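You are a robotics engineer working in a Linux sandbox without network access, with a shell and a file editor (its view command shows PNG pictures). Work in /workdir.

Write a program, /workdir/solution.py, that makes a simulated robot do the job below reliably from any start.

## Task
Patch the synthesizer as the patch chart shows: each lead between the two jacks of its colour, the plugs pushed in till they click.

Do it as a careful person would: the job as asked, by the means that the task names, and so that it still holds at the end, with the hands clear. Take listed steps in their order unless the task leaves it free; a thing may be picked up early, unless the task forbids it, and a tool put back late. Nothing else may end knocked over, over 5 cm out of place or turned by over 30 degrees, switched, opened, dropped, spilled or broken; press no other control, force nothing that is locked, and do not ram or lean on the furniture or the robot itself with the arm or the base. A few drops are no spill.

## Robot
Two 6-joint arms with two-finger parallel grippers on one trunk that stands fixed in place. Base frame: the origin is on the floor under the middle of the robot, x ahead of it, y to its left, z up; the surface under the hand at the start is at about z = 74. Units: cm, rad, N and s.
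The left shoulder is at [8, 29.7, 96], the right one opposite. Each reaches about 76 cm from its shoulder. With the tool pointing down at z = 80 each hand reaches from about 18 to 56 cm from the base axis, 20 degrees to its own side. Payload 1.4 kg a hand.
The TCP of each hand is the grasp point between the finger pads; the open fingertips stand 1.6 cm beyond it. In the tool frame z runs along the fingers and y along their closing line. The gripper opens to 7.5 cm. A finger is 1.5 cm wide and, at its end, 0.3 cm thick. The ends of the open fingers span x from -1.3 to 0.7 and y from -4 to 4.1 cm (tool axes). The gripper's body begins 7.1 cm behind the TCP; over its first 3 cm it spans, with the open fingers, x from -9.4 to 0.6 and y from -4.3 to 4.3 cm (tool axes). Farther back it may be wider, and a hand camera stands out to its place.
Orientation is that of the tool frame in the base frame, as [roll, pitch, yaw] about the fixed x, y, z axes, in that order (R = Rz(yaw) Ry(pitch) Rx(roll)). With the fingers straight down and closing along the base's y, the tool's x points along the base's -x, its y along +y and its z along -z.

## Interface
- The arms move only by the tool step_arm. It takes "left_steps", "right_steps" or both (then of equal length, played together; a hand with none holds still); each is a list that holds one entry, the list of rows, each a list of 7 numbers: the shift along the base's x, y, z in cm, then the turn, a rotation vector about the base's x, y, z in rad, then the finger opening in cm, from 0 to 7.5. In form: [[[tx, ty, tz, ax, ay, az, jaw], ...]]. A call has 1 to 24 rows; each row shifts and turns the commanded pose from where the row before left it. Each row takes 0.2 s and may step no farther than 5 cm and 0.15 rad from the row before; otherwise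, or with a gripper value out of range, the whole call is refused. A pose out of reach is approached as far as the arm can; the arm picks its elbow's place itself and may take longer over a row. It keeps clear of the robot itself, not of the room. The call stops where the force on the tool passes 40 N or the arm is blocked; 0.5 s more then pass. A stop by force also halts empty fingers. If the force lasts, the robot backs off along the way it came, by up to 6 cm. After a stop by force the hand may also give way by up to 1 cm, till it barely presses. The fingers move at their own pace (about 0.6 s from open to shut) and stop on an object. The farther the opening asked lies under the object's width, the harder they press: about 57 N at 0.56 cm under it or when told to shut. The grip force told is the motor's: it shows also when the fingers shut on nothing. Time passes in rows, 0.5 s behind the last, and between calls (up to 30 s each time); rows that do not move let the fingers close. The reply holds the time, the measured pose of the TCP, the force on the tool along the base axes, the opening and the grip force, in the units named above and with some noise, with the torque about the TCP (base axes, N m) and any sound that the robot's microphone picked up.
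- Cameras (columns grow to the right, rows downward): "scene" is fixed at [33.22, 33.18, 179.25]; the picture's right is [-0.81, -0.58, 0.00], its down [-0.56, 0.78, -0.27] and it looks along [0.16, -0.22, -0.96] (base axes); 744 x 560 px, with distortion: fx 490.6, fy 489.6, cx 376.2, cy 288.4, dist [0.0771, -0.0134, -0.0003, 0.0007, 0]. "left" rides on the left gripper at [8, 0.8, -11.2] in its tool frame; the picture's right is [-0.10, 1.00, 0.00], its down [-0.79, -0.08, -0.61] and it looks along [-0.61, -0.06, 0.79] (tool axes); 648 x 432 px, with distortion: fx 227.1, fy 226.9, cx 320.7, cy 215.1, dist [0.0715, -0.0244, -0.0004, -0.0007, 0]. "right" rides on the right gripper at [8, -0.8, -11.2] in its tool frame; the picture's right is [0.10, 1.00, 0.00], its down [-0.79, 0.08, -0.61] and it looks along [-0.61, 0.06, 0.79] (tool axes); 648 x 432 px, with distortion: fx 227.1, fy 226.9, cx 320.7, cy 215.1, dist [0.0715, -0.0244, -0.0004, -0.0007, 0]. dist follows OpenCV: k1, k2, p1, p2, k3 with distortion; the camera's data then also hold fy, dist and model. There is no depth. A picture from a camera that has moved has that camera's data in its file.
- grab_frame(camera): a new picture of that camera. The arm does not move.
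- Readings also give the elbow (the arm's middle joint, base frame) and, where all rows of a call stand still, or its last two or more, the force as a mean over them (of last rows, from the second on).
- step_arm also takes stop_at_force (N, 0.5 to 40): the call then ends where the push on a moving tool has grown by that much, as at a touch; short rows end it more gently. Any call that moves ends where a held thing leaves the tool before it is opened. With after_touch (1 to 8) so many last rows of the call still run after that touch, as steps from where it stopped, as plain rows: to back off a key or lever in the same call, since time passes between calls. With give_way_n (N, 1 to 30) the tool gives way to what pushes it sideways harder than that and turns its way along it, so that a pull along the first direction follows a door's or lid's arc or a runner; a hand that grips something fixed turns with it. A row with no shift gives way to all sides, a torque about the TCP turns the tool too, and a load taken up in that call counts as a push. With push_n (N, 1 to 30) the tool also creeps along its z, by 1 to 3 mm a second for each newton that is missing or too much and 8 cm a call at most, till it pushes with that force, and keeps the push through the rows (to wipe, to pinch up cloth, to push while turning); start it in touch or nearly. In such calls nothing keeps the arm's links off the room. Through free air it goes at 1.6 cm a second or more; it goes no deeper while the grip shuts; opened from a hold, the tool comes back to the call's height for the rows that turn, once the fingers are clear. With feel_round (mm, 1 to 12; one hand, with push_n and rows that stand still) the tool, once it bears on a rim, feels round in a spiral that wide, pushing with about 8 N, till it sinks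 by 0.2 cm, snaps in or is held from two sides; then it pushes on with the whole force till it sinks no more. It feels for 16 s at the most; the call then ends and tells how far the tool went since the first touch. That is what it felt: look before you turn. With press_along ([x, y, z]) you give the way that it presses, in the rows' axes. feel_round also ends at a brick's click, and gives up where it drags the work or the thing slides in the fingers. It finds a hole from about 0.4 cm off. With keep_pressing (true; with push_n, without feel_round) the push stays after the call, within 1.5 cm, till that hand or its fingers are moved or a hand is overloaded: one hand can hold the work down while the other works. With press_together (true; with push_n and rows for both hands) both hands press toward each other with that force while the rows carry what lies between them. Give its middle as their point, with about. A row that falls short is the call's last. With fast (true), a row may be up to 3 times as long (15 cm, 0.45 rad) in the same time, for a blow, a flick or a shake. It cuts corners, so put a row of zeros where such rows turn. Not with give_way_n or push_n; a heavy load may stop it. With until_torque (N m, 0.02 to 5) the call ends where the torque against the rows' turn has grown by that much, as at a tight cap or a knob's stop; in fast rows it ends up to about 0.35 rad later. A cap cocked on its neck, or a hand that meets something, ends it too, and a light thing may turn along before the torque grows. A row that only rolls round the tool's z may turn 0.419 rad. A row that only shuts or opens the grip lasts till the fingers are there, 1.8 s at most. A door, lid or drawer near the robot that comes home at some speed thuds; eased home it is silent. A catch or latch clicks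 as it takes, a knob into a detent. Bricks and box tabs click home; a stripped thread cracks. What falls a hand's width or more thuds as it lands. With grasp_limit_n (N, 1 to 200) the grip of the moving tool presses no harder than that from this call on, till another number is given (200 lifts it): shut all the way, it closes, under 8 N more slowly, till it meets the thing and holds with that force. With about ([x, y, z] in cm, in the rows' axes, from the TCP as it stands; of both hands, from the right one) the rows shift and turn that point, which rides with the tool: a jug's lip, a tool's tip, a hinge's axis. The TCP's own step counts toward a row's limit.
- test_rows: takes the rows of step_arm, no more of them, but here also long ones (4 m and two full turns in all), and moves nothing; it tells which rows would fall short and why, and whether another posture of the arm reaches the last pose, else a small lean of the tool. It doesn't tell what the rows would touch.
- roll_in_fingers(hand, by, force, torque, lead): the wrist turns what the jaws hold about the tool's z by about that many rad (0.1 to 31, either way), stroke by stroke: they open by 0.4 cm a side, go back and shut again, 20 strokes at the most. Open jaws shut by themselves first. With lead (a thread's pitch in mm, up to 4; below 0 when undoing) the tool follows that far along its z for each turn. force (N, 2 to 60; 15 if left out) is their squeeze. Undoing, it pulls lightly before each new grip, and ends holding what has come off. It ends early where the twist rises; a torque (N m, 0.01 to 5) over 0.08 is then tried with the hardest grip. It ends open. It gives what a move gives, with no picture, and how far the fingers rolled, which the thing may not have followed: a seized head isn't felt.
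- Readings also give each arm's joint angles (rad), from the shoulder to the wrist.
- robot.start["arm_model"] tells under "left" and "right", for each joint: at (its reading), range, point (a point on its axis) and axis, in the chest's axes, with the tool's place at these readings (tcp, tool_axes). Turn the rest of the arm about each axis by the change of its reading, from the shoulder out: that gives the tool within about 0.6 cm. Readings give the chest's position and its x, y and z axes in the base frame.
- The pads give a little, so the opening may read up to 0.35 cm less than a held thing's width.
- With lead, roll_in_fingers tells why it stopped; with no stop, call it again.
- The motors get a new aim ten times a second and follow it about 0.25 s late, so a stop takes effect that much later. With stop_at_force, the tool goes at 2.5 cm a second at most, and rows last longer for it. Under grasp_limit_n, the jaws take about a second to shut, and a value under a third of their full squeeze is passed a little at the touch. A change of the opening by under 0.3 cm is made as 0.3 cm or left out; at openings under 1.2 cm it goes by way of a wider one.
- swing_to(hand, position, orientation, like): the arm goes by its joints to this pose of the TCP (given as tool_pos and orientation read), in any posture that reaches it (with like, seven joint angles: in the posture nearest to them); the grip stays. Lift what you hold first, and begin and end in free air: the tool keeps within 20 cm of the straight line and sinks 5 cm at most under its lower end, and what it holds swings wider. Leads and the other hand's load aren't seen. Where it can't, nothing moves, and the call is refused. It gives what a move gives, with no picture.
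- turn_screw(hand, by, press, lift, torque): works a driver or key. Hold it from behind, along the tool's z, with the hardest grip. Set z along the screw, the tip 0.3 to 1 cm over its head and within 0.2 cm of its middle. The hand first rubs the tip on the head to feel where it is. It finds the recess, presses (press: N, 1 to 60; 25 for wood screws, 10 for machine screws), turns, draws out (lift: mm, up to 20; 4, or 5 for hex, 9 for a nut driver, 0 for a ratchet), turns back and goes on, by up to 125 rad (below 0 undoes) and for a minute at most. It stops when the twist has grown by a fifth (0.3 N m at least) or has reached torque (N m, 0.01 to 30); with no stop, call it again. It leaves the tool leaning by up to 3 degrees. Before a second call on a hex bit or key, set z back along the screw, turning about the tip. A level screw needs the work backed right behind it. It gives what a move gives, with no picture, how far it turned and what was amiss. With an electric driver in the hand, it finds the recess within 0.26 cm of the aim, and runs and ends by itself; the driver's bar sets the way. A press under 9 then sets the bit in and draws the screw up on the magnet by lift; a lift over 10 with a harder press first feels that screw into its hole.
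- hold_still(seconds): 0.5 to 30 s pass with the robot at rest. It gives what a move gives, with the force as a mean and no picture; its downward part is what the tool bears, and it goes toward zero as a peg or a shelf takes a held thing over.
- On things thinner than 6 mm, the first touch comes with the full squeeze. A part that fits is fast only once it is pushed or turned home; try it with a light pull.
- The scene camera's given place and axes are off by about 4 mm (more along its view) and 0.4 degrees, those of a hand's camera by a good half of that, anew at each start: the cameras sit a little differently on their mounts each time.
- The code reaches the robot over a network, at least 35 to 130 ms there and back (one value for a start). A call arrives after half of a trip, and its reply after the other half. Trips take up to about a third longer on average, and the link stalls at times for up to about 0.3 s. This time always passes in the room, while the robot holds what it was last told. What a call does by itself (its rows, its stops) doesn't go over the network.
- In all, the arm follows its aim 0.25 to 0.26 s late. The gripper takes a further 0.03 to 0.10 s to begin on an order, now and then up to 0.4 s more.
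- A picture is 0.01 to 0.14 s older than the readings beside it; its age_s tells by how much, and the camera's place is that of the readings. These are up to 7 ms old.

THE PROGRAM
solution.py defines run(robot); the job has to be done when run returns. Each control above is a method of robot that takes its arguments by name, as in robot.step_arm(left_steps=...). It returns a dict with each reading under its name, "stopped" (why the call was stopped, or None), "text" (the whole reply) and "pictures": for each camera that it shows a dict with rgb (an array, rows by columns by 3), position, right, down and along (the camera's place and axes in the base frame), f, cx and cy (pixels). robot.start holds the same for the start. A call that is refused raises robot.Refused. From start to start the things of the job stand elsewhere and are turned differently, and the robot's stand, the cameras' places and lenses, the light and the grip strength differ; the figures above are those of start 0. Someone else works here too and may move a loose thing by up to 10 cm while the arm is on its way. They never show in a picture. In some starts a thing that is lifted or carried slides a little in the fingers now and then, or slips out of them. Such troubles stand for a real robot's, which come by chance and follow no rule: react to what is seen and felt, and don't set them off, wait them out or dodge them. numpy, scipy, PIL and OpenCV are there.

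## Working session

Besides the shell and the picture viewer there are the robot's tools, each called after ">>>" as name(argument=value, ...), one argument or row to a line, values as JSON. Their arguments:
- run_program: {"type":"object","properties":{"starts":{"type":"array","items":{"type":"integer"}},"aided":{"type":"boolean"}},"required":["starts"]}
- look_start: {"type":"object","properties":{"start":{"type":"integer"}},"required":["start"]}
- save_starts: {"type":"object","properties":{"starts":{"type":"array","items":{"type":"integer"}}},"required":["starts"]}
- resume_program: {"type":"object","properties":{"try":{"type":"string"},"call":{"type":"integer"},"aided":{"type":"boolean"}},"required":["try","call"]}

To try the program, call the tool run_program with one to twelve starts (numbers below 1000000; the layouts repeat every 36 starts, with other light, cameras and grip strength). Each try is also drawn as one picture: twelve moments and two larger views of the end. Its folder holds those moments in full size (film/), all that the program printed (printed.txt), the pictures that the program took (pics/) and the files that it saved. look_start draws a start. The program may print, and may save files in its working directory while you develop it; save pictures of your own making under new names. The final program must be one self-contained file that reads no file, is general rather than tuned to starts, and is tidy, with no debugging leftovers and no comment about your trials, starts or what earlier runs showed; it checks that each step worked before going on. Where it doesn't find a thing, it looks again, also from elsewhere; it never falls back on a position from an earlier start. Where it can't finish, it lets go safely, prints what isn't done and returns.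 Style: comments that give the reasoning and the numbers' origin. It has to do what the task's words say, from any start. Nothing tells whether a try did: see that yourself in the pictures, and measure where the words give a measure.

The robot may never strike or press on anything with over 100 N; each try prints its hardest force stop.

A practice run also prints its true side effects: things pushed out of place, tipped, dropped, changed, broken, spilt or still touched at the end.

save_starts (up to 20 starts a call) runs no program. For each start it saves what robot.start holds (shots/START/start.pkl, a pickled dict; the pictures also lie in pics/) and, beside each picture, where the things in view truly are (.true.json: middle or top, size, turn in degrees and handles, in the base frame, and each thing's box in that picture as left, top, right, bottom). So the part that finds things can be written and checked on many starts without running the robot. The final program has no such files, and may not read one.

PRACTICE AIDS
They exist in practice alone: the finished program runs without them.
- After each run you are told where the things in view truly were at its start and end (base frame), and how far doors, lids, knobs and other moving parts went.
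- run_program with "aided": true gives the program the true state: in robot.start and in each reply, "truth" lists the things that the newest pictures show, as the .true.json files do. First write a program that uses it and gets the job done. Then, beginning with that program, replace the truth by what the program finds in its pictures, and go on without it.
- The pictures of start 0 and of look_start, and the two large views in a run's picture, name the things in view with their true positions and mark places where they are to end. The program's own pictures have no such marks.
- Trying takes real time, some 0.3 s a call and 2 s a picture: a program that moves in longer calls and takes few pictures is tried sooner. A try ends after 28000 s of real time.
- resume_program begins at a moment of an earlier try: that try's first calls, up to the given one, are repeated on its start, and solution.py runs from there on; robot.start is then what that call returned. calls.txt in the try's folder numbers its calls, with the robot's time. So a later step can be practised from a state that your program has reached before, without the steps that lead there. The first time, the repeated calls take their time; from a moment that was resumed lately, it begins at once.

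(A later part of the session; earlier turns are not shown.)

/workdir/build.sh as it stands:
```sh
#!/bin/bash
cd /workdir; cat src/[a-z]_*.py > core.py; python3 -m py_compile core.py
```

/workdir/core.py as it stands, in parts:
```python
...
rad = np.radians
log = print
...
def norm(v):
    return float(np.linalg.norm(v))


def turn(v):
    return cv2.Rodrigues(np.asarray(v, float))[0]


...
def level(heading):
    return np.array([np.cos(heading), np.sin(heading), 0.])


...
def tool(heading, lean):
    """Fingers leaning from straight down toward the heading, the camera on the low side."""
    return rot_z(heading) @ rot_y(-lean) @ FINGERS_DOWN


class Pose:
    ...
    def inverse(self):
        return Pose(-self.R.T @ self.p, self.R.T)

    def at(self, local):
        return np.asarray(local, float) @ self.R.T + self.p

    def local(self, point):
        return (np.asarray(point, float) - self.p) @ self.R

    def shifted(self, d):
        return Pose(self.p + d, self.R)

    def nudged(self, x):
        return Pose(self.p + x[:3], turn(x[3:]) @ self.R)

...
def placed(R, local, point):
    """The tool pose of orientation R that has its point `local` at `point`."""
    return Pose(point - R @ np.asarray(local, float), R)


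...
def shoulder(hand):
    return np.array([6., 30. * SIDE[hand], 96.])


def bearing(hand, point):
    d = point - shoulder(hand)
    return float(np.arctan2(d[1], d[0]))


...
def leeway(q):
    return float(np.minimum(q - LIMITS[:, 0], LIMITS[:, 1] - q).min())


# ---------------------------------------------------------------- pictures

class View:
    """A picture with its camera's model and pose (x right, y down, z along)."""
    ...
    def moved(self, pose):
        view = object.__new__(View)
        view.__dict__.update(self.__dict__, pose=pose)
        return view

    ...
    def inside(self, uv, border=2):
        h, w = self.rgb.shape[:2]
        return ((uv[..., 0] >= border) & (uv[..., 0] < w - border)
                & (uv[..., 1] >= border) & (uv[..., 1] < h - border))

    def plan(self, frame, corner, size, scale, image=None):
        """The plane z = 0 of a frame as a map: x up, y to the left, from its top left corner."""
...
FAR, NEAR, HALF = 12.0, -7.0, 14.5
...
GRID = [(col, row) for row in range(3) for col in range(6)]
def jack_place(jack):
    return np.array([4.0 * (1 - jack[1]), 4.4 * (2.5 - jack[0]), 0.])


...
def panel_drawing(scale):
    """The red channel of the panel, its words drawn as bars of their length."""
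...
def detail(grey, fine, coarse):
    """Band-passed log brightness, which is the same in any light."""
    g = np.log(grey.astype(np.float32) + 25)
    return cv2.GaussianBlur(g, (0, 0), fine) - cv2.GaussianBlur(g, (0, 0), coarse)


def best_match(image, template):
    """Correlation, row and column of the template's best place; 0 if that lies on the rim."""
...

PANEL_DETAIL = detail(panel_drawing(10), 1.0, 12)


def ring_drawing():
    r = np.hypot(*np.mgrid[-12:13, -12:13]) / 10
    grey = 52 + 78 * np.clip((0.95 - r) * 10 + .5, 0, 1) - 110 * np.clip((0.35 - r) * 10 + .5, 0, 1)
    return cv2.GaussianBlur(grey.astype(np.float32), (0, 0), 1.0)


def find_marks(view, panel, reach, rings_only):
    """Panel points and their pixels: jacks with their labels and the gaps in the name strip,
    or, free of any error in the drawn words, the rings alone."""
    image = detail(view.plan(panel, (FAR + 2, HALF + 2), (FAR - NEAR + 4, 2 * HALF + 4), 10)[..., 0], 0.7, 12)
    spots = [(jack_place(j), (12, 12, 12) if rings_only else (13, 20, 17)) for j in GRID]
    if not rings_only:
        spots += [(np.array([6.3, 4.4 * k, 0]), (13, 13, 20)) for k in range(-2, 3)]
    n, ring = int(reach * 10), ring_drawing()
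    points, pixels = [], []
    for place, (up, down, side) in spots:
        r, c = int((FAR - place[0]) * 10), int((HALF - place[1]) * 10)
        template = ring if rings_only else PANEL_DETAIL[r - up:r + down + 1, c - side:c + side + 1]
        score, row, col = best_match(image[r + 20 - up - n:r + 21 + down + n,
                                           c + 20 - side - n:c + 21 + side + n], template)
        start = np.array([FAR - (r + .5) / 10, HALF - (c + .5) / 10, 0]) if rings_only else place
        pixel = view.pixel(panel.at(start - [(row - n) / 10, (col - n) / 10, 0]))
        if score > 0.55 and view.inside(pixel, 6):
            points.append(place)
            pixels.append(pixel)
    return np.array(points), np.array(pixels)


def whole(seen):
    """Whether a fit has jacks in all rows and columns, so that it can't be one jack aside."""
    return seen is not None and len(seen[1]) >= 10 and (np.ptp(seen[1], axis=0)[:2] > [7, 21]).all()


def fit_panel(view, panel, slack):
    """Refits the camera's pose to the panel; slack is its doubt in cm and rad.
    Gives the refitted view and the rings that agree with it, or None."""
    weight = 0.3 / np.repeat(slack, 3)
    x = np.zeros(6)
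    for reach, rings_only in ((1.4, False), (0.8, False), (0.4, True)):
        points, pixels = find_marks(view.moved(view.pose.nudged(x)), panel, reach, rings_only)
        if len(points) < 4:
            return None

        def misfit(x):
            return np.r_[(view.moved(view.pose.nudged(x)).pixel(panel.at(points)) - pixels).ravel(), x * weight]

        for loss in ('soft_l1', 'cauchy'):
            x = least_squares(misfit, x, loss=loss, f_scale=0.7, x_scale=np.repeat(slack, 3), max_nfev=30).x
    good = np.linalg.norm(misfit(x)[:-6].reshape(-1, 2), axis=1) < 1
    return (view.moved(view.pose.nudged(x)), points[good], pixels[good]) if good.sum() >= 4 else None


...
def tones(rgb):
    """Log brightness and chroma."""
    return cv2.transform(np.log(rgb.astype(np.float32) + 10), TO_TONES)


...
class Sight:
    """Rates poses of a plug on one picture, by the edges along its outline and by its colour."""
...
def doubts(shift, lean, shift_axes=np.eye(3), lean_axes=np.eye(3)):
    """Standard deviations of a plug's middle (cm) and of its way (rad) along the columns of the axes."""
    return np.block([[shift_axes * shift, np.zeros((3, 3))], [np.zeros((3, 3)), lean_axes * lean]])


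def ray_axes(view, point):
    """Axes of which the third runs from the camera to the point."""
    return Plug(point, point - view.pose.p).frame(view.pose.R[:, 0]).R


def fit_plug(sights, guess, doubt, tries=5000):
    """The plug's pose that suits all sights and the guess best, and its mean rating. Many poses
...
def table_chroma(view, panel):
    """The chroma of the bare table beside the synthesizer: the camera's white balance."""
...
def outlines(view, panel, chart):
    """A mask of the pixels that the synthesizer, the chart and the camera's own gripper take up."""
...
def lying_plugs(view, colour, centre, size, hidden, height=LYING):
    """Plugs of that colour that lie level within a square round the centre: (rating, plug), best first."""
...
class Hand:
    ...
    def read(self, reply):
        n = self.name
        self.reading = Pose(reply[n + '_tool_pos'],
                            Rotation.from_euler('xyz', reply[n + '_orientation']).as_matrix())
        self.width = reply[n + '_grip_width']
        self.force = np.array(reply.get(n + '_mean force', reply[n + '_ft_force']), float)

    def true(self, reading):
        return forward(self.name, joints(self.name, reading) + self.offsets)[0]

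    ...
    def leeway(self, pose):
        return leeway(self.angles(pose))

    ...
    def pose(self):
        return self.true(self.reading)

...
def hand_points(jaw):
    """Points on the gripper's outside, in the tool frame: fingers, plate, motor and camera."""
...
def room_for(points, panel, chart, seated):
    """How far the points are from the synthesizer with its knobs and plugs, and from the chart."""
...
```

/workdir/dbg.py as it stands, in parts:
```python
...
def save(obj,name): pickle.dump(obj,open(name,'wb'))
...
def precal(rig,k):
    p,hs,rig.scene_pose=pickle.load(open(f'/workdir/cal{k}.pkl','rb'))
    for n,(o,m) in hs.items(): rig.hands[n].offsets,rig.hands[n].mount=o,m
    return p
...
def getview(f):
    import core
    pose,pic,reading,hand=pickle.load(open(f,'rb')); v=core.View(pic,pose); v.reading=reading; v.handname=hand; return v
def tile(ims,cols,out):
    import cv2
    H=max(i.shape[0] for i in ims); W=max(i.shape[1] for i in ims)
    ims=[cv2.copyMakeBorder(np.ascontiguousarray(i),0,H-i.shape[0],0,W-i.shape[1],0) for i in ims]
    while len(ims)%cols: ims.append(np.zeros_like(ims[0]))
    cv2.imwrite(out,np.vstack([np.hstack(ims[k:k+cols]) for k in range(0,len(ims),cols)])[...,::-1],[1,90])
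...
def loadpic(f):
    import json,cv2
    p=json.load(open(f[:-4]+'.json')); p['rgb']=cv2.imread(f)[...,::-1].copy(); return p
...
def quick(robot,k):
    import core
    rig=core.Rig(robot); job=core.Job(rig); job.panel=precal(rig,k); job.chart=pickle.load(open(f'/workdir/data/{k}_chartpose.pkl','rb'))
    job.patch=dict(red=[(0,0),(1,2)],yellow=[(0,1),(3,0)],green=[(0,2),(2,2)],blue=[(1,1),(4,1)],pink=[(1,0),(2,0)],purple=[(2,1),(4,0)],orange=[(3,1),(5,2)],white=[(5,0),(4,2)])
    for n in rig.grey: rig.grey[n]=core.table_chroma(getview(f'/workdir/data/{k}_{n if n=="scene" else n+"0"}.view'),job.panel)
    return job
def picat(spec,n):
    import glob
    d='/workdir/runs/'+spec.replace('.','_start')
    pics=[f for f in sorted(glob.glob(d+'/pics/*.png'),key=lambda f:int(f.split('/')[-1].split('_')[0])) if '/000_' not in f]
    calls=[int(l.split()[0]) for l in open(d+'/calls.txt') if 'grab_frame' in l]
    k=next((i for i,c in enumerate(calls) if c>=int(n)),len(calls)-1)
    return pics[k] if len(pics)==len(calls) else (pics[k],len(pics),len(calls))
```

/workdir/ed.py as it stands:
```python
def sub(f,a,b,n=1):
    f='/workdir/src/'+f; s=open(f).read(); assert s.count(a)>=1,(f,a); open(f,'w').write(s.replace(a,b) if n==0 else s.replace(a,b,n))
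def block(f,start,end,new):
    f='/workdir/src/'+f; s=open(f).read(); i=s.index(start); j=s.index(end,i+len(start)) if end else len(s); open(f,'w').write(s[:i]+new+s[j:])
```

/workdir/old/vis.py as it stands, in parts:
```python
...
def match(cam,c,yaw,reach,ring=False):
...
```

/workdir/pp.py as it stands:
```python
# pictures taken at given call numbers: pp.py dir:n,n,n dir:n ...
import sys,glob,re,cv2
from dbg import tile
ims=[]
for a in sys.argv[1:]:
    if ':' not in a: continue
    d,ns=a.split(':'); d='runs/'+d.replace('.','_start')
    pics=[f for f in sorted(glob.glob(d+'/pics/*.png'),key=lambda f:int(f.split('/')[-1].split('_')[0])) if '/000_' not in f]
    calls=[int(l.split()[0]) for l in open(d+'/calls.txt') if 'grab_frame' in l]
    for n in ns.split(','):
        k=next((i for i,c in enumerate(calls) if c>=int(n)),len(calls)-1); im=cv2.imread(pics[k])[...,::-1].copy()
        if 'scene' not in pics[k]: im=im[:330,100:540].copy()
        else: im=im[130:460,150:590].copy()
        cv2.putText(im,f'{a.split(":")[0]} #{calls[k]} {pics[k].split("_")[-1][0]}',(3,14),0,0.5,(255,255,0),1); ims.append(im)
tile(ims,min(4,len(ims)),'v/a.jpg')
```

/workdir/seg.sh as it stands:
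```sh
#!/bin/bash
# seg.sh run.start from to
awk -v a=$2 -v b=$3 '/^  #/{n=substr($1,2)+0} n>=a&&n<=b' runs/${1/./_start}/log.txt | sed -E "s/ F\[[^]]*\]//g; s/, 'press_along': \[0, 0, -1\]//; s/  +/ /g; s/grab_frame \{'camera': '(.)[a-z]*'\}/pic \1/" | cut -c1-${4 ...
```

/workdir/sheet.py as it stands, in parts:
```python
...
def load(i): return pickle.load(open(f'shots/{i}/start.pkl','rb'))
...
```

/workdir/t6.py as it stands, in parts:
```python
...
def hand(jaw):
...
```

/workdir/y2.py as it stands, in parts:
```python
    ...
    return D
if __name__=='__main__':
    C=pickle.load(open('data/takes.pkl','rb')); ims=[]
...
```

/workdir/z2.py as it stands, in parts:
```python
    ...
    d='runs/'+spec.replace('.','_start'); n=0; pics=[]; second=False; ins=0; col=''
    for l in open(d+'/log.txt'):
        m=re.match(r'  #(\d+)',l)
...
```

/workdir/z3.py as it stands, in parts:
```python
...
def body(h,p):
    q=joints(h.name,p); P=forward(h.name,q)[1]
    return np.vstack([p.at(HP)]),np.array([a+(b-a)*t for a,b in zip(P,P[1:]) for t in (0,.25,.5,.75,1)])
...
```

```bash
cd /workdir && cat > e2.py <<'E'
from ed import *
block('b_panel.py','PANEL_DETAIL = detail','def ring_drawing','''DRAWN = detail(panel_drawing(10), 1.0, 12)


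def panel_detail(view, panel, border=0):
    """The panel's map at 10 pixels a cm, with what is strongly coloured left blank: the leads."""
    image = view.plan(panel, (FAR + border, HALF + border), (FAR - NEAR + 2 * border, 2 * HALF + 2 * border), 10)
    tone = tones(image) - np.float32([0, *view.grey])
    chroma = cv2.GaussianBlur(tone[..., 1:], (0, 0), 1)
    coloured = np.linalg.norm(chroma - np.float32([-0.05, -0.08]), axis=-1) > 0.3
    keep = np.float32(cv2.erode(np.uint8(~coloured & image.any(-1)), np.ones((5, 5)))) + 1e-4
    g = np.log(image[..., 0].astype(np.float32) + 25)
    fine, coarse = (cv2.GaussianBlur(g * keep, (0, 0), s) / cv2.GaussianBlur(keep, (0, 0), s) for s in (0.7, 12))
    return (fine - coarse) * cv2.GaussianBlur(keep, (0, 0), 1)


''')
block('b_panel.py','def find_marks','def whole','''# Patches of the panel: their middle, and their size in mm up, down and to either side.
JACKS = [(jack_place(jack), (13, 20, 17)) for jack in GRID]
GAPS = [(np.array([6.3, 4.4 * k, 0]), (13, 13, 20)) for k in range(-2, 3)]
NAMES = [(np.array([6.3, 2.2 * k, 0]), (11, 11, 14)) for k in range(-5, 6)]
RINGS = [(jack_place(jack), (11, 11, 11)) for jack in GRID]
WORDS = [(jack_place(jack) - [1.6, 0, 0], (6, 7, 15)) for jack in GRID]


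def find_marks(view, panel, reach, patches, face):
    """Panel points and their pixels, by patches cut from the panel's face or else by the drawn ring."""
    image, n = panel_detail(view, panel, 2), int(reach * 10)
    points, pixels = [], []
    for place, (up, down, side) in patches:
        r, c = int((FAR - place[0]) * 10), int((HALF - place[1]) * 10)
        template = ring_drawing() if face is None else face[r - up:r + down + 1, c - side:c + side + 1]
        score, row, col = best_match(image[r + 20 - up - n:r + 21 + down + n,
                                           c + 20 - side - n:c + 21 + side + n], template)
        start = np.array([FAR - (r + .5) / 10, HALF - (c + .5) / 10, 0]) if face is None else place
        pixel = view.pixel(panel.at(start - [(row - n) / 10, (col - n) / 10, 0]))
        if score > 0.55 and view.inside(pixel, 6):
            points.append(place)
            pixels.append(pixel)
    return np.array(points), np.array(pixels)


''')
sub('b_panel.py','np.mgrid[-12:13, -12:13]','np.mgrid[-11:12, -11:12]')
block('b_panel.py','def fit_panel','        if len(points) < 4','''def fit_panel(view, panel, slack, face=None):
    """Refits the camera's pose to the panel; slack is its doubt in cm and rad. Till the panel's own
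    face is known, the drawing serves, and last the rings alone, as the drawn words are inexact.
    Gives the refitted view and the marks that agree with it, or None."""
    weight = 0.3 / np.repeat(slack, 3)
    x = np.zeros(6)
    stages = [(1.4, JACKS + GAPS, DRAWN), (0.8, JACKS + GAPS, DRAWN), (0.4, RINGS, None)]
    if face is not None:
        stages = [(1.4, JACKS + NAMES, face), (0.7, JACKS + NAMES, face), (0.4, RINGS + WORDS + NAMES, face)]
    for stage in stages:
        points, pixels = find_marks(view.moved(view.pose.nudged(x)), panel, *stage)
''')
E
python3 e2.py && ./build.sh && cat > z5.py <<'E'
# face templates from the surveys of run 018
from dbg import *
from core import *
import glob
class H(Hand):
    def __init__(s,n,k):
        s.name=n; s.offsets,s.mount=pickle.load(open(f'/workdir/cal{k}.pkl','rb'))[1][n]
        st=pickle.load(open(f'/workdir/shots/{k}/start.pkl','rb')); s.read(st); s.given_mount=s.reading.inverse()*View(st['pictures'][n]).pose
def mkview(f,k,hands={},greys={}):
    n=f.split('_')[-1][:-4]; v=View(loadpic(f)); cal=pickle.load(open(f'/workdir/cal{k}.pkl','rb'))
    if (k,n) not in greys: greys[k,n]=table_chroma(getview(f'/workdir/data/{k}_{n if n=="scene" else n+"0"}.view'),cal[0])
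    v.grey=greys[k,n]
    if n=='scene': return v.moved(cal[2])
    h=hands.setdefault((k,n),H(n,k)); v.hand=h; v.jaw=1.3; v.reading=v.pose*h.given_mount.inverse(); v.tool=h.true(v.reading)
    return v.moved(v.tool*h.mount)
if __name__=='__main__':
  ims=[]
  for k in range(12):
    panel=pickle.load(open(f'cal{k}.pkl','rb'))[0]; D=[]; N=[]
    for f in sorted(glob.glob(f'runs/018_start{k}/pics/*t.png'))[2:14]:
        v=mkview(f,k); seen=fit_panel(v,panel,(2,0.1)); N.append(len(seen[1]) if seen else 0)
        if seen and len(seen[1])>=8: D.append(panel_detail(seen[0],panel))
    face=np.median(D,0).astype(np.float32); save(face,f'data/{k}_face.pkl'); print(k,N)
    ims.append(np.uint8(np.clip(face*150+110,0,255))[...,None].repeat(3,2))
  tile(ims,4,'v/a.jpg')
E
time python3 z5.py
```

```text
0 [18, 18, 18, 15, 17, 14, 18, 18, 16, 14, 18, 14]
1 [16, 18, 18, 14, 16, 16, 17, 17, 18, 16, 18, 15]
2 [17, 18, 18, 15, 17, 15, 17, 18, 18, 15, 18, 14]
3 [18, 18, 18, 15, 17, 14, 18, 18, 16, 15, 15, 15]
4 [18, 18, 18, 14, 18, 14, 17, 18, 18, 15, 18, 15]
5 [18, 18, 18, 15, 16, 15, 18, 18, 16, 15, 16, 15]
6 [17, 18, 18, 15, 17, 14, 18, 18, 18, 15, 18, 14]
7 [17, 18, 18, 15, 17, 13, 18, 18, 18, 15, 17, 14]
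8 [18, 18, 18, 14, 18, 15, 18, 17, 18, 16, 18, 15]
9 [17, 18, 18, 15, 18, 14, 18, 18, 17, 14, 18, 14]
10 [17, 17, 18, 11, 13, 12, 18, 18, 16, 16, 14, 14]
11 [17, 18, 18, 15, 18, 14, 18, 18, 18, 15, 18, 14]
real	0m16.468s
user	0m14.162s
sys	0m1.523s
```

View /workdir/v/a.jpg

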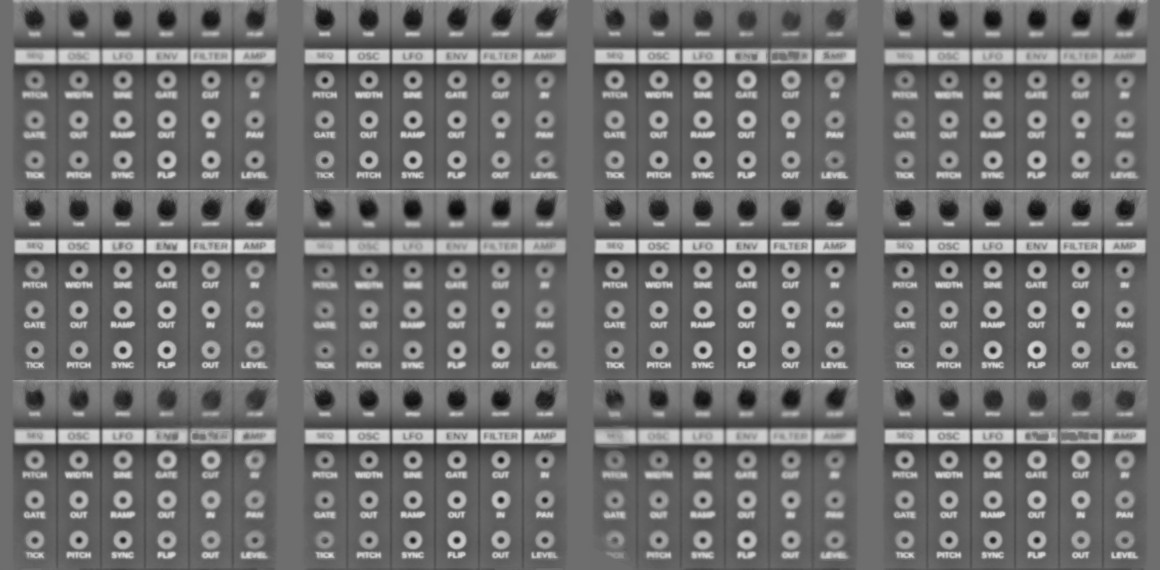

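```bash
cd /workdir && cat > z6.py <<'E'
from z5 import *
A=[]
for k in range(12):
    panel=pickle.load(open(f'cal{k}.pkl','rb'))[0]; row=[]
    for f in sorted(glob.glob(f'runs/018_start{k}/pics/*t.png'))[3:14:6]:
        v=mkview(f,k); im=v.plan(panel,(FAR,HALF),(19,29),10); t=tones(im)-np.float32([0,*v.grey])
        s=t[51:63,30:260].reshape(-1,3); s=s[s[:,0]>np.median(s[:,0])]; p=t[70:180,30:260].reshape(-1,3); p=p[p[:,0]<np.median(p[:,0])]
        row+=[np.median(s,0)[1:],np.median(p,0)[1:]]
    print(k,*row)
E
python3 z6.py
```

```text
0 [0.04 0.09] [-0.07 -0.17] [0.04 0.08] [-0.07 -0.17]
1 [-0.02  0.03] [-0.07 -0.17] [0.03 0.06] [-0.07 -0.17]
2 [0.04 0.1 ] [-0.07 -0.17] [0.04 0.1 ] [-0.07 -0.17]
3 [0.01 0.05] [-0.07 -0.16] [0.01 0.06] [-0.07 -0.17]
4 [0.03 0.06] [-0.06 -0.17] [0.03 0.07] [-0.07 -0.16]
5 [0.01 0.04] [-0.07 -0.16] [0.01 0.03] [-0.07 -0.17]
6 [0.04 0.08] [-0.07 -0.17] [0.04 0.08] [-0.07 -0.16]
7 [0.04 0.08] [-0.07 -0.16] [0.03 0.08] [-0.07 -0.16]
8 [0.04 0.09] [-0.05 -0.13] [0.05 0.11] [-0.07 -0.16]
9 [0.04 0.08] [-0.07 -0.16] [0.03 0.08] [-0.07 -0.16]
10 [0.04 0.09] [-0.07 -0.17] [0.04 0.1 ] [-0.07 -0.16]
11 [0.04 0.08] [-0.07 -0.16] [0.04 0.09] [-0.07 -0.16]
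```

```bash
cd /workdir && cat > z6.py <<'E'
from z5 import *
ims=[]
for k in (2,):
    panel=pickle.load(open(f'cal{k}.pkl','rb'))[0]; row=[]
    for f in sorted(glob.glob(f'runs/018_start{k}/pics/*t.png'))[2:14]:
        v=mkview(f,k); ims.append(v.plan(panel,(FAR,HALF),(19,29),10))
tile(ims,4,'v/a.jpg')
E
python3 z6.py
```

```text
(no output)
```

View /workdir/v/a.jpg

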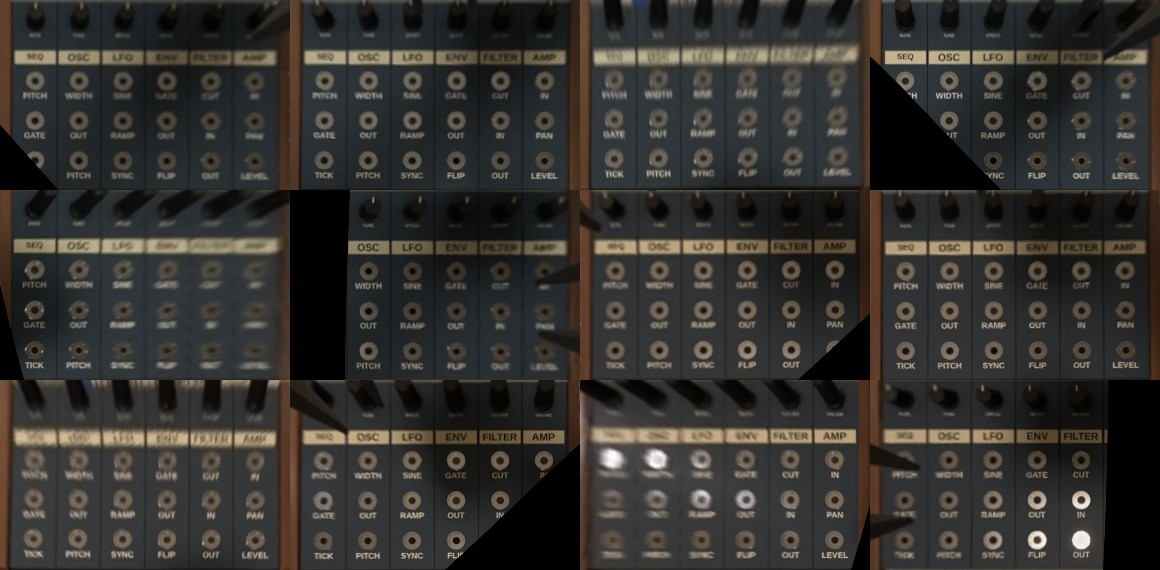

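```bash
cd /workdir && python3 - <<'E'
from ed import *
block('b_panel.py','    tone = tones(image)','    keep =','''    # The panel's own colours lie on a line from its blue-grey to the cream of its words.
    chroma = cv2.GaussianBlur(tones(image)[..., 1:], (0, 0), 1) - np.float32(view.grey)
    coloured = np.hypot((chroma @ [0.39, 0.92] - 0.03) / 0.42, chroma @ [0.92, -0.39] / 0.18) > 1
''')
E
./build.sh; python3 z5.py >/dev/null; cat > z7.py <<'E'
from z5 import *
import re
out=[]; ims=[]
for spec in sys.argv[1:]:
    k=int(spec.split('.')[1]); panel=pickle.load(open(f'cal{k}.pkl','rb'))[0]; face=pickle.load(open(f'data/{k}_face.pkl','rb'))
    d='runs/'+spec.replace('.','_start'); n=0; row=[]
    for l in open(d+'/log.txt'):
        m=re.match(r'  #(\d+)',l)
        if m: n=int(m.group(1))
        if l.startswith('drift') and n>170:
            v=mkview(picat(spec,n),k); a=fit_panel(v,panel,(0.5,0.02)); t=time.time(); b=fit_panel(v,panel,(0.5,0.02),face); t=time.time()-t
            tip=v.tool.at([1.7,0,4.9]); D=lambda s:(s[0].pose*v.pose.inverse()).at(tip)-tip if s else np.full(3,np.nan)
            old=l.split()[1]; row.append(f'{old[:2]}/{len(a[1]) if a else 0}/{len(b[1]) if b else 0}'); out.append(np.r_[D(a),D(b),len(a[1]) if a else 0])
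            if old=='no' or int(old)<6:
                im=v.rgb.copy()
                if b: [cv2.circle(im,tuple(np.int32(p)),3,(0,255,255),1) for p in b[2]]
                ims.append(im[:300,100:540]); print(spec,n,D(a),D(b),round(t,2))
    print(spec,' '.join(row))
out=np.array(out); ok=out[:,6]>=9; print('diff',np.nanmean((out[:,:3]-out[:,3:6])[ok],0),np.nanstd((out[:,:3]-out[:,3:6])[ok],0),'sd new',np.nanstd(out[:,3:6],0),'old',np.nanstd(out[:,:3],0))
tile(ims[::max(1,len(ims)//8)][:8],4,'v/a.jpg')
E
python3 z7.py 029.0 029.2 029.3 029.7 029.11
```

```text
029.0 410 [-0.16 -0.07 -0.1 ] [-0.16 -0.06 -0.02] 0.1
029.0 412 [-0.08 -0.08 -0.04] [-0.11 -0.07  0.01] 0.09
029.0 6/6/16 6/6/17 7/8/18 6/6/15 6/6/13 8/9/19 12/13/28 12/12/27 12/11/30 10/12/28 9/10/23 9/9/22 8/9/23 4/5/13 4/6/14
029.2 7/8/19 7/8/19 10/11/27 12/13/32 7/8/19 7/7/17 11/13/31 12/13/29 9/9/22 9/9/23 10/11/25 11/11/26
029.3 281 [0.11 0.02 0.01] [0.11 0.02 0.05] 0.09
029.3 379 [ 0.12 -0.04  0.01] [ 0.1  -0.04  0.04] 0.09
029.3 381 [ 0.14  0.22 -0.13] [0.01 0.13 0.06] 0.09
029.3 385 [nan nan nan] [0.11 0.18 0.26] 0.09
029.3 387 [ 0.1  -0.05 -0.1 ] [ 0.07 -0.05 -0.06] 0.09
029.3 389 [ 0.15  0.19 -0.19] [ 0.02  0.1  -0.  ] 0.09
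029.3 393 [nan nan nan] [0.12 0.22 0.26] 0.09
029.3 395 [ 0.01  0.11 -0.03] [-0.02  0.11 -0.01] 0.09
029.3 397 [ 0.02  0.13 -0.01] [-0.01  0.11  0.04] 0.09
029.3 401 [nan nan nan] [0.08 0.18 0.29] 0.09
029.3 403 [ 0.06 -0.05 -0.08] [ 0.05 -0.05 -0.08] 0.09
029.3 405 [ 0.14 -0.01 -0.05] [ 0.1  -0.04  0.02] 0.08
029.3 409 [nan nan nan] [0.21 0.15 0.19] 0.1
029.3 411 [ 0.1  -0.03 -0.12] [ 0.06 -0.06 -0.06] 0.09
029.3 413 [ 0.17  0.2  -0.23] [ 0.02  0.07 -0.01] 0.08
029.3 418 [nan nan nan] [0.23 0.15 0.44] 0.1
029.3 6/10/33 7/10/31 7/9/28 7/9/31 7/9/30 5/8/22 6/7/22 7/12/32 7/11/26 6/7/18 5/7/24 no/4/22 no/0/15 no/7/22 no/4/26 4/0/17 4/7/23 4/6/21 4/0/20 5/8/25 4/5/21 4/0/16 no/6/24 no/5/20 no/0/10
029.7 233 [-0.24 -0.03 -0.09] [-0.27 -0.03 -0.11] 0.1
029.7 235 [-0.28  0.08 -0.13] [-0.3   0.08 -0.12] 0.09
029.7 257 [-0.18 -0.06 -0.11] [-0.21 -0.06 -0.08] 0.09
029.7 262 [nan nan nan] [-0.04  0.03  0.32] 0.09
029.7 355 [0.06 0.04 0.01] [0.03 0.04 0.08] 0.09
029.7 421 [-0.3  -0.07 -0.12] [-0.32 -0.07 -0.11] 0.09
029.7 10/10/29 4/4/11 4/4/11 7/7/20 5/5/19 no/0/8 7/9/31 8/10/28 9/8/25 5/8/22 7/8/22 6/7/22 5/6/22
029.11 285 [-0.05 -0.04  0.14] [ 0.06 -0.12 -0.02] 0.09
029.11 449 [-0.07 -0.06 -0.14] [-0.1  -0.07 -0.1 ] 0.09
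029.11 10/11/29 11/13/31 8/9/28 8/9/27 8/7/23 5/7/22 11/13/37 11/10/35 8/8/25 8/8/22 7/6/18 8/9/23 6/7/23 7/7/15 6/6/21 5/6/20
diff [ 0.02 -0.   -0.02] [0.02 0.02 0.02] sd new [0.24 0.14 0.17] old [0.25 0.14 0.18]
```

View /workdir/v/a.jpg

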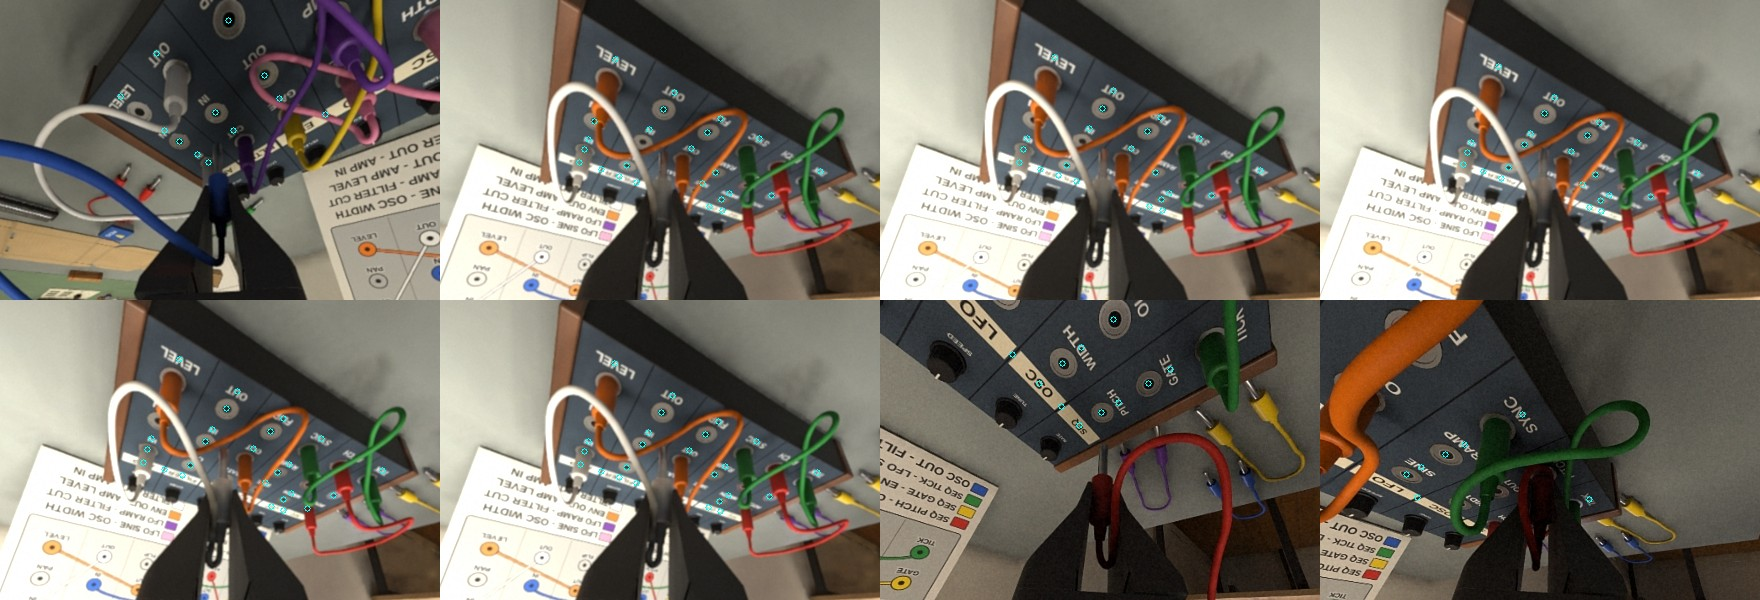

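```bash
cd /workdir && ./seg.sh 029.5 0 48 230 | grep -v "^ #[0-9]* pic" | head -70; python3 pp.py 029.5:1,4,15,18,20,22,36,40
```

```text
STATE green 0 [('left', None), ('right', None)] t 0 real 0
 #1 3.4 l:[11.96, 50.34, 100.44] w7.5 r:[12.95, -50.03, 100.46] w7.5 
lying green [(np.float64(1.07), array([ 66.27, -17.28, 74.7 ])), (np.float64(1.07), array([ 70.18, -18.66, 74.7 ]))]
 #3 7.8 r:[43.59, -49.95, 109.68] w2.83 
 #4 11.3 r:[64.15, -18.51, 84.57] w2.83 
lying green [(np.float64(1.07), array([ 69.55, -18.65, 74.7 ])), (np.float64(1.06), array([ 65.78, -17.31, 74.7 ]))]
 #6 12.9 r:[65.58, -18.21, 79.4] w2.83 
 #7 14.2 r:[66.44, -18.05, 77.11] w2.83 
 #8 15.4 r:[66.71, -17.99, 77.34] w0.0 
picked 0.0 [-0.12 -0.3 1.34]
 #9 16.5 r:[66.54, -18.0, 77.14] w2.81 
green lead: the fingers missed the barrel
 #10 18.1 l:[11.96, 50.33, 100.43] w7.5 r:[66.53, -18.0, 77.13] w2.81 {'seconds': 1.0} 
 #11 19.0 l:[11.96, 50.33, 100.43] w7.5 
 #12 20.0 r:[66.61, -18.07, 77.06] w3.1 
 #13 21.8 r:[66.56, -18.17, 85.93] w3.1 
STATE green 13 [('left', None), ('right', None)] t 21.8 real 31
 #14 25.1 r:[47.62, -52.31, 109.21] w3.1 
 #15 28.5 r:[12.76, -49.98, 100.48] w3.1 
 #16 31.2 l:[32.24, 23.82, 102.45] w7.5 
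lying green []
 #18 34.5 l:[12.06, 50.24, 100.55] w7.5 
 #19 37.3 r:[32.36, -23.42, 102.25] w3.1 
lying green [(np.float64(0.88), array([ 68.51, -19.2 , 74.7 ])), (np.float64(0.82), array([ 66.07, -17.84, 74.7 ]))]
 #21 40.7 r:[12.92, -50.09, 100.34] w3.1 
 #22 44.2 l:[42.13, 23.79, 102.36] w7.5 
lying green [(np.float64(0.71), array([ 69.17, -17.78, 74.7 ])), (np.float64(0.62), array([ 66.99, -16.64, 74.7 ])), (np.float64(0.51), array([ 67.99, -16.46, 74.7 ]))]
 #24 48.3 l:[12.17, 50.27, 100.36] w7.5 
 #25 51.9 r:[42.41, -23.57, 102.58] w3.1 
lying green [(np.float64(0.99), array([ 66.33, -17.98, 74.7 ]))]
 #27 57.0 r:[64.27, -19.21, 84.6] w2.81 
lying green [(np.float64(1.08), array([ 69.52, -18.89, 74.7 ])), (np.float64(1.04), array([ 67.01, -17.58, 74.7 ]))]
 #29 58.6 r:[67.01, -18.48, 79.52] w2.81 
 #30 59.9 r:[67.65, -18.27, 76.98] w2.81 
 #31 61.1 r:[67.9, -18.2, 77.32] w0.0 
picked 0.0 [-0.14 -0.27 1.3 ]
 #32 62.2 r:[67.68, -18.16, 77.14] w2.81 
green lead: the fingers missed the barrel
 #33 63.8 l:[12.16, 50.25, 100.34] w7.5 r:[67.69, -18.16, 77.14] w2.81 {'seconds': 1.0} 
 #34 64.7 l:[12.16, 50.25, 100.34] w7.5 
 #35 65.7 r:[67.74, -18.25, 77.12] w3.1 
STATE green 35 [('left', None), ('right', None)] t 65.7 real 92
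 #36 70.3 r:[47.54, -52.66, 108.95] w3.1 
 #37 74.8 r:[13.0, -50.04, 100.42] w3.1 
 #38 79.8 l:[36.07, 5.88, 102.39] w7.5 
lying green []
 #40 85.1 l:[12.15, 50.12, 100.42] w7.5 
 #41 89.9 r:[36.41, -5.51, 102.56] w3.1 
lying green [(np.float64(0.8), array([ 68.24, -17.27, 74.7 ])), (np.float64(0.52), array([ 69.43, -18.37, 74.7 ]))]
 #43 95.0 r:[12.85, -49.94, 100.27] w3.1 
lying green [(np.float64(0.9), array([ 70.31, -18.71, 74.7 ])), (np.float64(0.86), array([ 69. , -17.5, 74.7]))]
 #45 99.1 r:[43.28, -50.43, 108.34] w2.81 
 #46 102.7 r:[66.62, -19.97, 84.12] w2.81 
lying green [(np.float64(0.88), array([ 68.5 , -17.67, 74.7 ]))]
green lead: the plug is not where it was seen
 #48 104.5 l:[12.13, 50.11, 100.41] w7.5 r:[66.63, -19.99, 84.07] w2.81 {'seconds': 1.0} 
```

View /workdir/v/a.jpg

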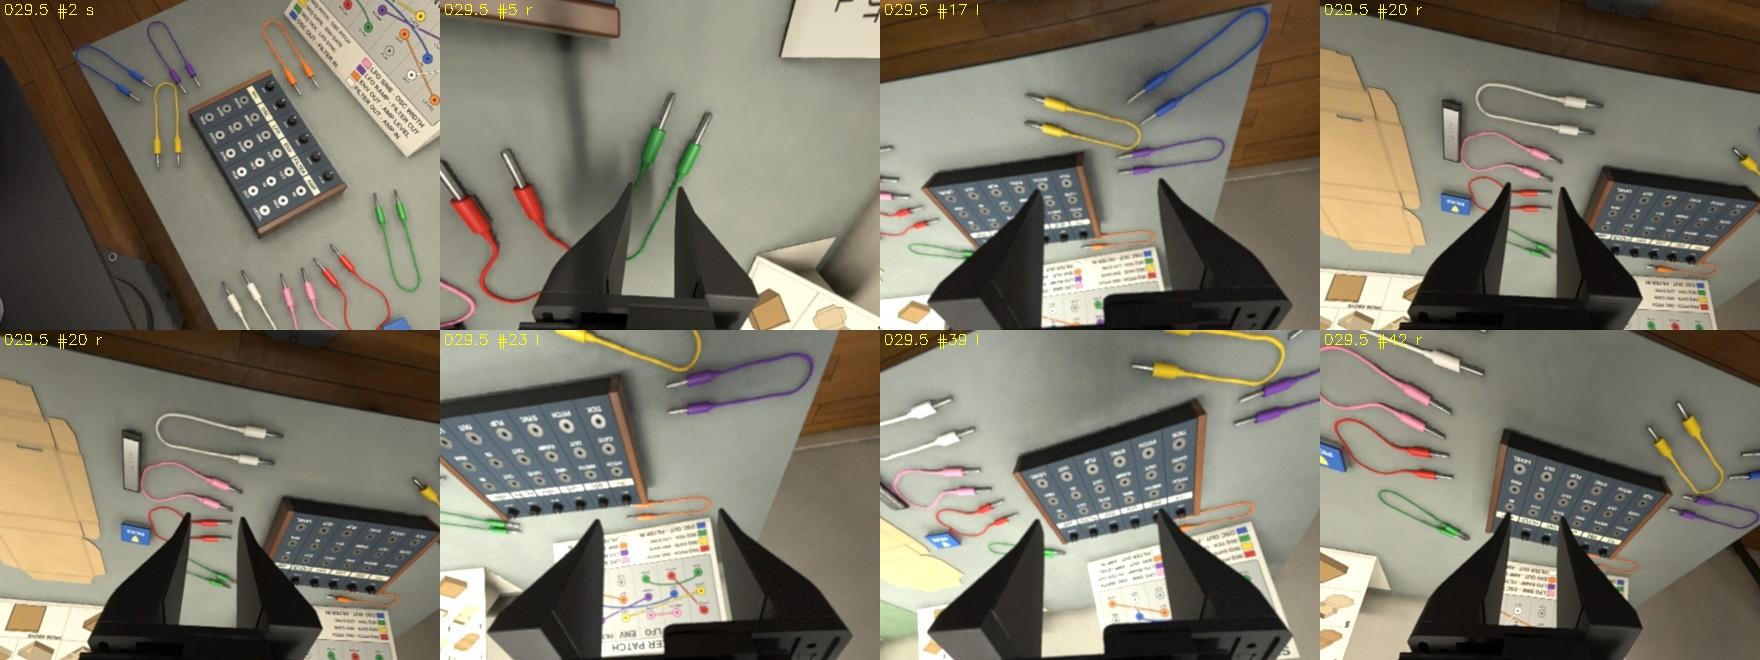

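View /workdir/runs/029_start5/pics/000_scene.png

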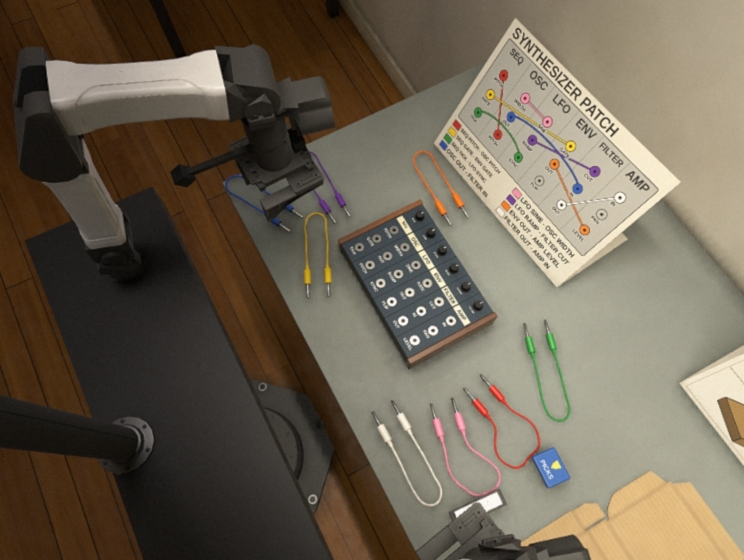

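```bash
cd /workdir && sed -n 7,14p runs/029_start5/log.txt | cut -c1-150; cat > z8.py <<'E'
import sys,glob,re,numpy as np
for d in sorted(glob.glob('runs/029_start*')):
    L=open(d+'/log.txt').read().split('\n'); o=[]
    for i,l in enumerate(L):
        if l.startswith('picked'):
            g=lambda l:[np.array(eval(x)) for x in re.findall(r'\[([^\]]*)\]',l)[:2]]
            (a,Fa),(b,Fb),(c,Fc)=g(L[i-3]),g(L[i-2]),g(L[i-1]); h=30 if ' l:' in L[i-1] else -30
            o.append(f"r{np.hypot(b[0]-6,b[1]-h):.0f} dz{c[2]-b[2]:+.2f} F{Fb[2]:.0f} {l.split()[1]} z{l.split()[-1][:-1] or l.split()[-2]}")
    print(d[-7:],' | '.join(o))
E
python3 z8.py; cat > z9.py <<'E'
from dbg import *
from core import *
import json,glob
exec(open('z3.py').read().split('gaps={}')[0].split('cdist\n')[1])
S=pickle.load(open('synths.pkl','rb'))
t=json.load(open(glob.glob('shots/5/pics/*scene*true.json')[0])); print(str(t)[:1500])
E
python3 z9.py
```

```text
  #5 grab_frame {'camera': 'right'}
lying green [(np.float64(1.07), array([ 69.55, -18.65,  74.7 ])), (np.float64(1.06), array([ 65.78, -17.31,  74.7 ]))]
  #6 12.9 r:[65.58, -18.21, 79.4] F[-10.3, -1.0, 0.7] w2.83  
  #7 14.2 r:[66.44, -18.05, 77.11] F[-6.5, -1.2, 1.5] w2.83  
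  #8 15.4 r:[66.71, -17.99, 77.34] F[-3.9, 0.0, 2.6] w0.0  
picked 0.0 [-0.12 -0.3   1.34]
  #9 16.5 r:[66.54, -18.0, 77.14] F[2.6, -0.1, 0.6] w2.81  
green lead: the fingers missed the barrel
_start0 r37 dz-0.04 F2 1.25 z0.99 | r42 dz-0.03 F0 1.25 z1.03 | r33 dz-0.03 F2 1.25 z1.06 | r26 dz-0.05 F2 1.25 z1.01 | r26 dz-0.04 F3 1.25 z1.05
_start1 r48 dz-0.05 F1 1.25 z1.11
start10 r23 dz+0.01 F2 1.25 z1.05
start11 r49 dz-0.05 F1 1.25 z1.14 | r49 dz-0.07 F1 1.25 z0.99 | r41 dz-0.06 F2 1.25 z1.08 | r28 dz+0.00 F2 1.25 z1.22 | r29 dz+0.01 F1 1.25 z0.97
_start2 r35 dz-0.03 F1 1.25 z0.97 | r41 dz+0.02 F3 1.22 z1.07 | r37 dz-0.02 F1 1.22 z1.07 | r23 dz+0.04 F3 1.25 z0.99 | r26 dz+0.01 F1 1.25 z1.05
_start3 r51 dz-0.06 F1 1.24 z1.01 | r51 dz+0.01 F1 1.24 z1.02 | r45 dz+0.00 F1 1.24 z1.07 | r28 dz-0.04 F2 1.24 z1.04
_start4 r32 dz-0.05 F1 1.26 z1.04 | r47 dz-0.02 F0 1.26 z1.
_start5 r62 dz+0.23 F2 0.0 z1.34 | r63 dz+0.34 F1 0.0 z1.3
_start6 r30 dz-0.03 F2 1.25 z1.05 | r46 dz-0.01 F1 1.25 z1.18
_start7 r58 dz-0.04 F0 1.25 z1.13 | r54 dz-0.05 F0 1.23 z1.32 | r40 dz-0.09 F1 1.25 z1.01 | r24 dz-0.05 F1 1.25 z1.02 | r33 dz-0.02 F2 1.25 z1.01
_start8 r36 dz-0.02 F2 1.25 z1.02
_start9 r45 dz+0.00 F2 1.25 z1.04 | r50 dz-0.20 F0 1.25 z1.06 | r41 dz+0.00 F0 1.23 z1.07
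{'time_s': 0.0, 'things': [{'name': 'red patch lead', 'centre': [54.0, -30.5, 74.3], 'corners': [[51.9, -25.0, 74.7], [51.4, -34.8, 74.2], [57.8, -32.8, 74.2], [56.0, -24.3, 74.7]], 'top_z': 74.7, 'box': [489, 404, 541, 469]}, {'name': 'red plug', 'centre': [51.3, -21.6, 74.7], 'size': [1.4, 1.4, 7.2], 'yaw': -15.0, 'tilt': 90, 'foot_top_z': [74.0, 75.4], 'box': [463, 388, 491, 419]}, {'name': 'red plug', 'centre': [55.5, -21.0, 74.7], 'size': [1.4, 1.4, 7.2], 'yaw': -13.0, 'tilt': 90, 'foot_top_z': [74.0, 75.4], 'box': [480, 374, 507, 405]}, {'name': 'yellow patch lead', 'centre': [40.4, 23.9, 74.3], 'corners': [[35.8, 18.8, 74.7], [39.6, 17.0, 74.7], [44.1, 28.2, 74.2], [41.3, 29.2, 74.2]], 'top_z': 74.7, 'box': [304, 212, 328, 265]}, {'name': 'yellow plug', 'centre': [34.3, 15.7, 74.7], 'size': [1.4, 1.4, 7.2], 'yaw': -64.0, 'tilt': 90, 'foot_top_z': [74.0, 75.4], 'box': [304, 265, 311, 298]}, {'name': 'yellow plug', 'centre': [38.2, 13.9, 74.7], 'size': [1.4, 1.4, 7.2], 'yaw': -160.0, 'tilt': 90, 'foot_top_z': [74.0, 75.4], 'box': [324, 264, 332, 297]}, {'name': 'green patch lead', 'centre': [65.5, -26.3, 74.3], 'corners': [[62.3, -30.9, 74.2], [65.0, -31.7, 74.2], [69.7, -20.9, 74.7], [65.7, -19.5, 74.7]], 'top_z': 74.7, 'box': [532, 354, 570, 422]}, {'name': 'green plug', 'centre': [66.9, -16.3, 74.7], 'size': [1.4, 1.4, 7.2], 'yaw': -49.0, 'tilt': 90, 'foot_top_z': [74.0, 75.4], 'box': [523, 323, 536, 358]}, {'name': 'green plug', 'centre': [70.9, -17.7, 74.7], 'size':
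```

```bash
cd /workdir && cat > z10.py <<'E'
from z5 import *
import re
for k in range(12):
    spec=f'029.{k}'; d='runs/'+spec.replace('.','_start'); n=0; row=[]; last=None
    panel=pickle.load(open(f'cal{k}.pkl','rb'))[0]; chart=pickle.load(open(f'data/{k}_chartpose.pkl','rb'))
    for l in open(d+'/log.txt'):
        m=re.match(r'  #(\d+)',l)
        if m: n=int(m.group(1))
        if l.startswith('lying') and 'array' in l: last=n,l.split()[1],np.array(eval(re.findall(r'array\((\[[^\]]*\])',l)[0]))
        if l.startswith('picked'):
            v=mkview(picat(spec,last[0]),k); v.jaw=2.8; c=last[1]
            F=lying_plugs(v,c,last[2],20,outlines(v,panel,chart)); p=min((p for r,p in F if r>0.85),key=lambda p:norm(p.middle-v.tool.at([0,0,9])))
            q,r=fit_plug([Sight(v,c,p.middle,True)],p,doubts([0.1,0.1,0.8],[0.03,0.03,0],ray_axes(v,p.middle)),1000)
            row.append(f'{c[:2]} r{norm((p.middle-shoulder(v.hand.name))[:2]):.0f} {q.middle[2]-74.7:+.2f}')
    print(k,' | '.join(row))
E
python3 z10.py
```

```text
0 pi r36 -0.19 | pu r40 -0.55 | ye r31 -0.29 | wh r25 -0.19 | bl r25 +0.13
1 gr r48 -0.81
2 pi r35 -0.63 | pu r40 -0.86 | ye r36 -0.66 | wh r23 -0.95 | bl r25 -0.63
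3 gr r51 -0.81 | or r50 -0.72 | re r45 -1.04 | wh r28 -0.17
4 pi r33 -0.66 | pu r46 -0.78
5 gr r61 -0.64 | gr r62 -0.43
6 pi r30 -0.37 | pu r48 -0.77
7 gr r57 -0.25 | or r54 -0.21 | re r38 -0.91 | wh r22 -0.50 | bl r33 -0.67
8 pi r37 -0.41
9 gr r44 -0.69 | or r51 -0.58 | re r40 -0.96
10 pi r24 -0.34
11 gr r48 -0.64 | or r49 -0.10 | re r40 -0.81 | wh r26 -0.61 | bl r28 +0.10
```

```bash
cd /workdir && cat > z9.py <<'E'
from z5 import *
k=5; panel=pickle.load(open(f'cal{k}.pkl','rb'))[0]; chart=pickle.load(open(f'data/{k}_chartpose.pkl','rb'))
v=mkview('runs/029_start5/pics/'+sorted(os.listdir('runs/029_start5/pics'))[7],k)
F=lying_plugs(v,'orange',np.array([46,0]),90,outlines(v,panel,chart)); h=H('left',k); print(panel.p,chart.p)
pts=hand_points(PICK_JAW)
for r,plug in F[:2]:
    print(r,plug.middle,plug.way,panel.local(plug.middle)); best=[]
    along=np.arctan2(plug.way[1],plug.way[0])
    for cost,skew,lean,aside in PICK_CHOICES:
        for flip in (np.pi,0):
            R=turn(np.cross(level(bearing(h.name,plug.middle)+aside),UP)*lean)@tool(along+flip+skew,0); pose=placed(R,[0,0,1.05],plug.middle)
            lw=min(h.leeway(pose),h.leeway(pose.shifted(-8*R[:,2]))); body=pose.at(pts)
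            if lw>0.03 and body[pts[:,2]<-2,2].min()>TABLE+1.5: best.append((round(room_for(body,panel,chart,{}),2),round(lw,2),*np.degrees([skew,lean,aside,flip]).round()))
    print(np.array(sorted(best)[-5:]))
E
python3 z9.py
```

```text
[50.25  4.47 79.09] [76.01 11.17 74.22]
1.1280277222394943 [66.77 17.01 74.7 ] [-0.04 -1.    0.  ] [16.49 12.59 -4.39]
[[  0.     0.73  20.    45.   -30.     0.  ]
 [  0.03   0.61 -30.    35.     0.   180.  ]
 [  0.23   0.56 -40.    35.     0.   180.  ]
 [  0.5    0.32 -40.    30.     0.   180.  ]
 [  0.96   0.14 -40.    35.   -30.   180.  ]]
1.1064901862825667 [70.94 16.7  74.7 ] [-0.04 -1.    0.  ] [20.66 12.29 -4.39]
[[  0.56   0.25 -10.    35.     0.   180.  ]
 [  0.86   0.1   10.    40.   -30.     0.  ]
 [  0.94   0.28  20.    45.   -30.     0.  ]
 [  0.99   0.18  30.    45.   -30.     0.  ]
 [  1.15   0.06  40.    45.   -30.     0.  ]]
```

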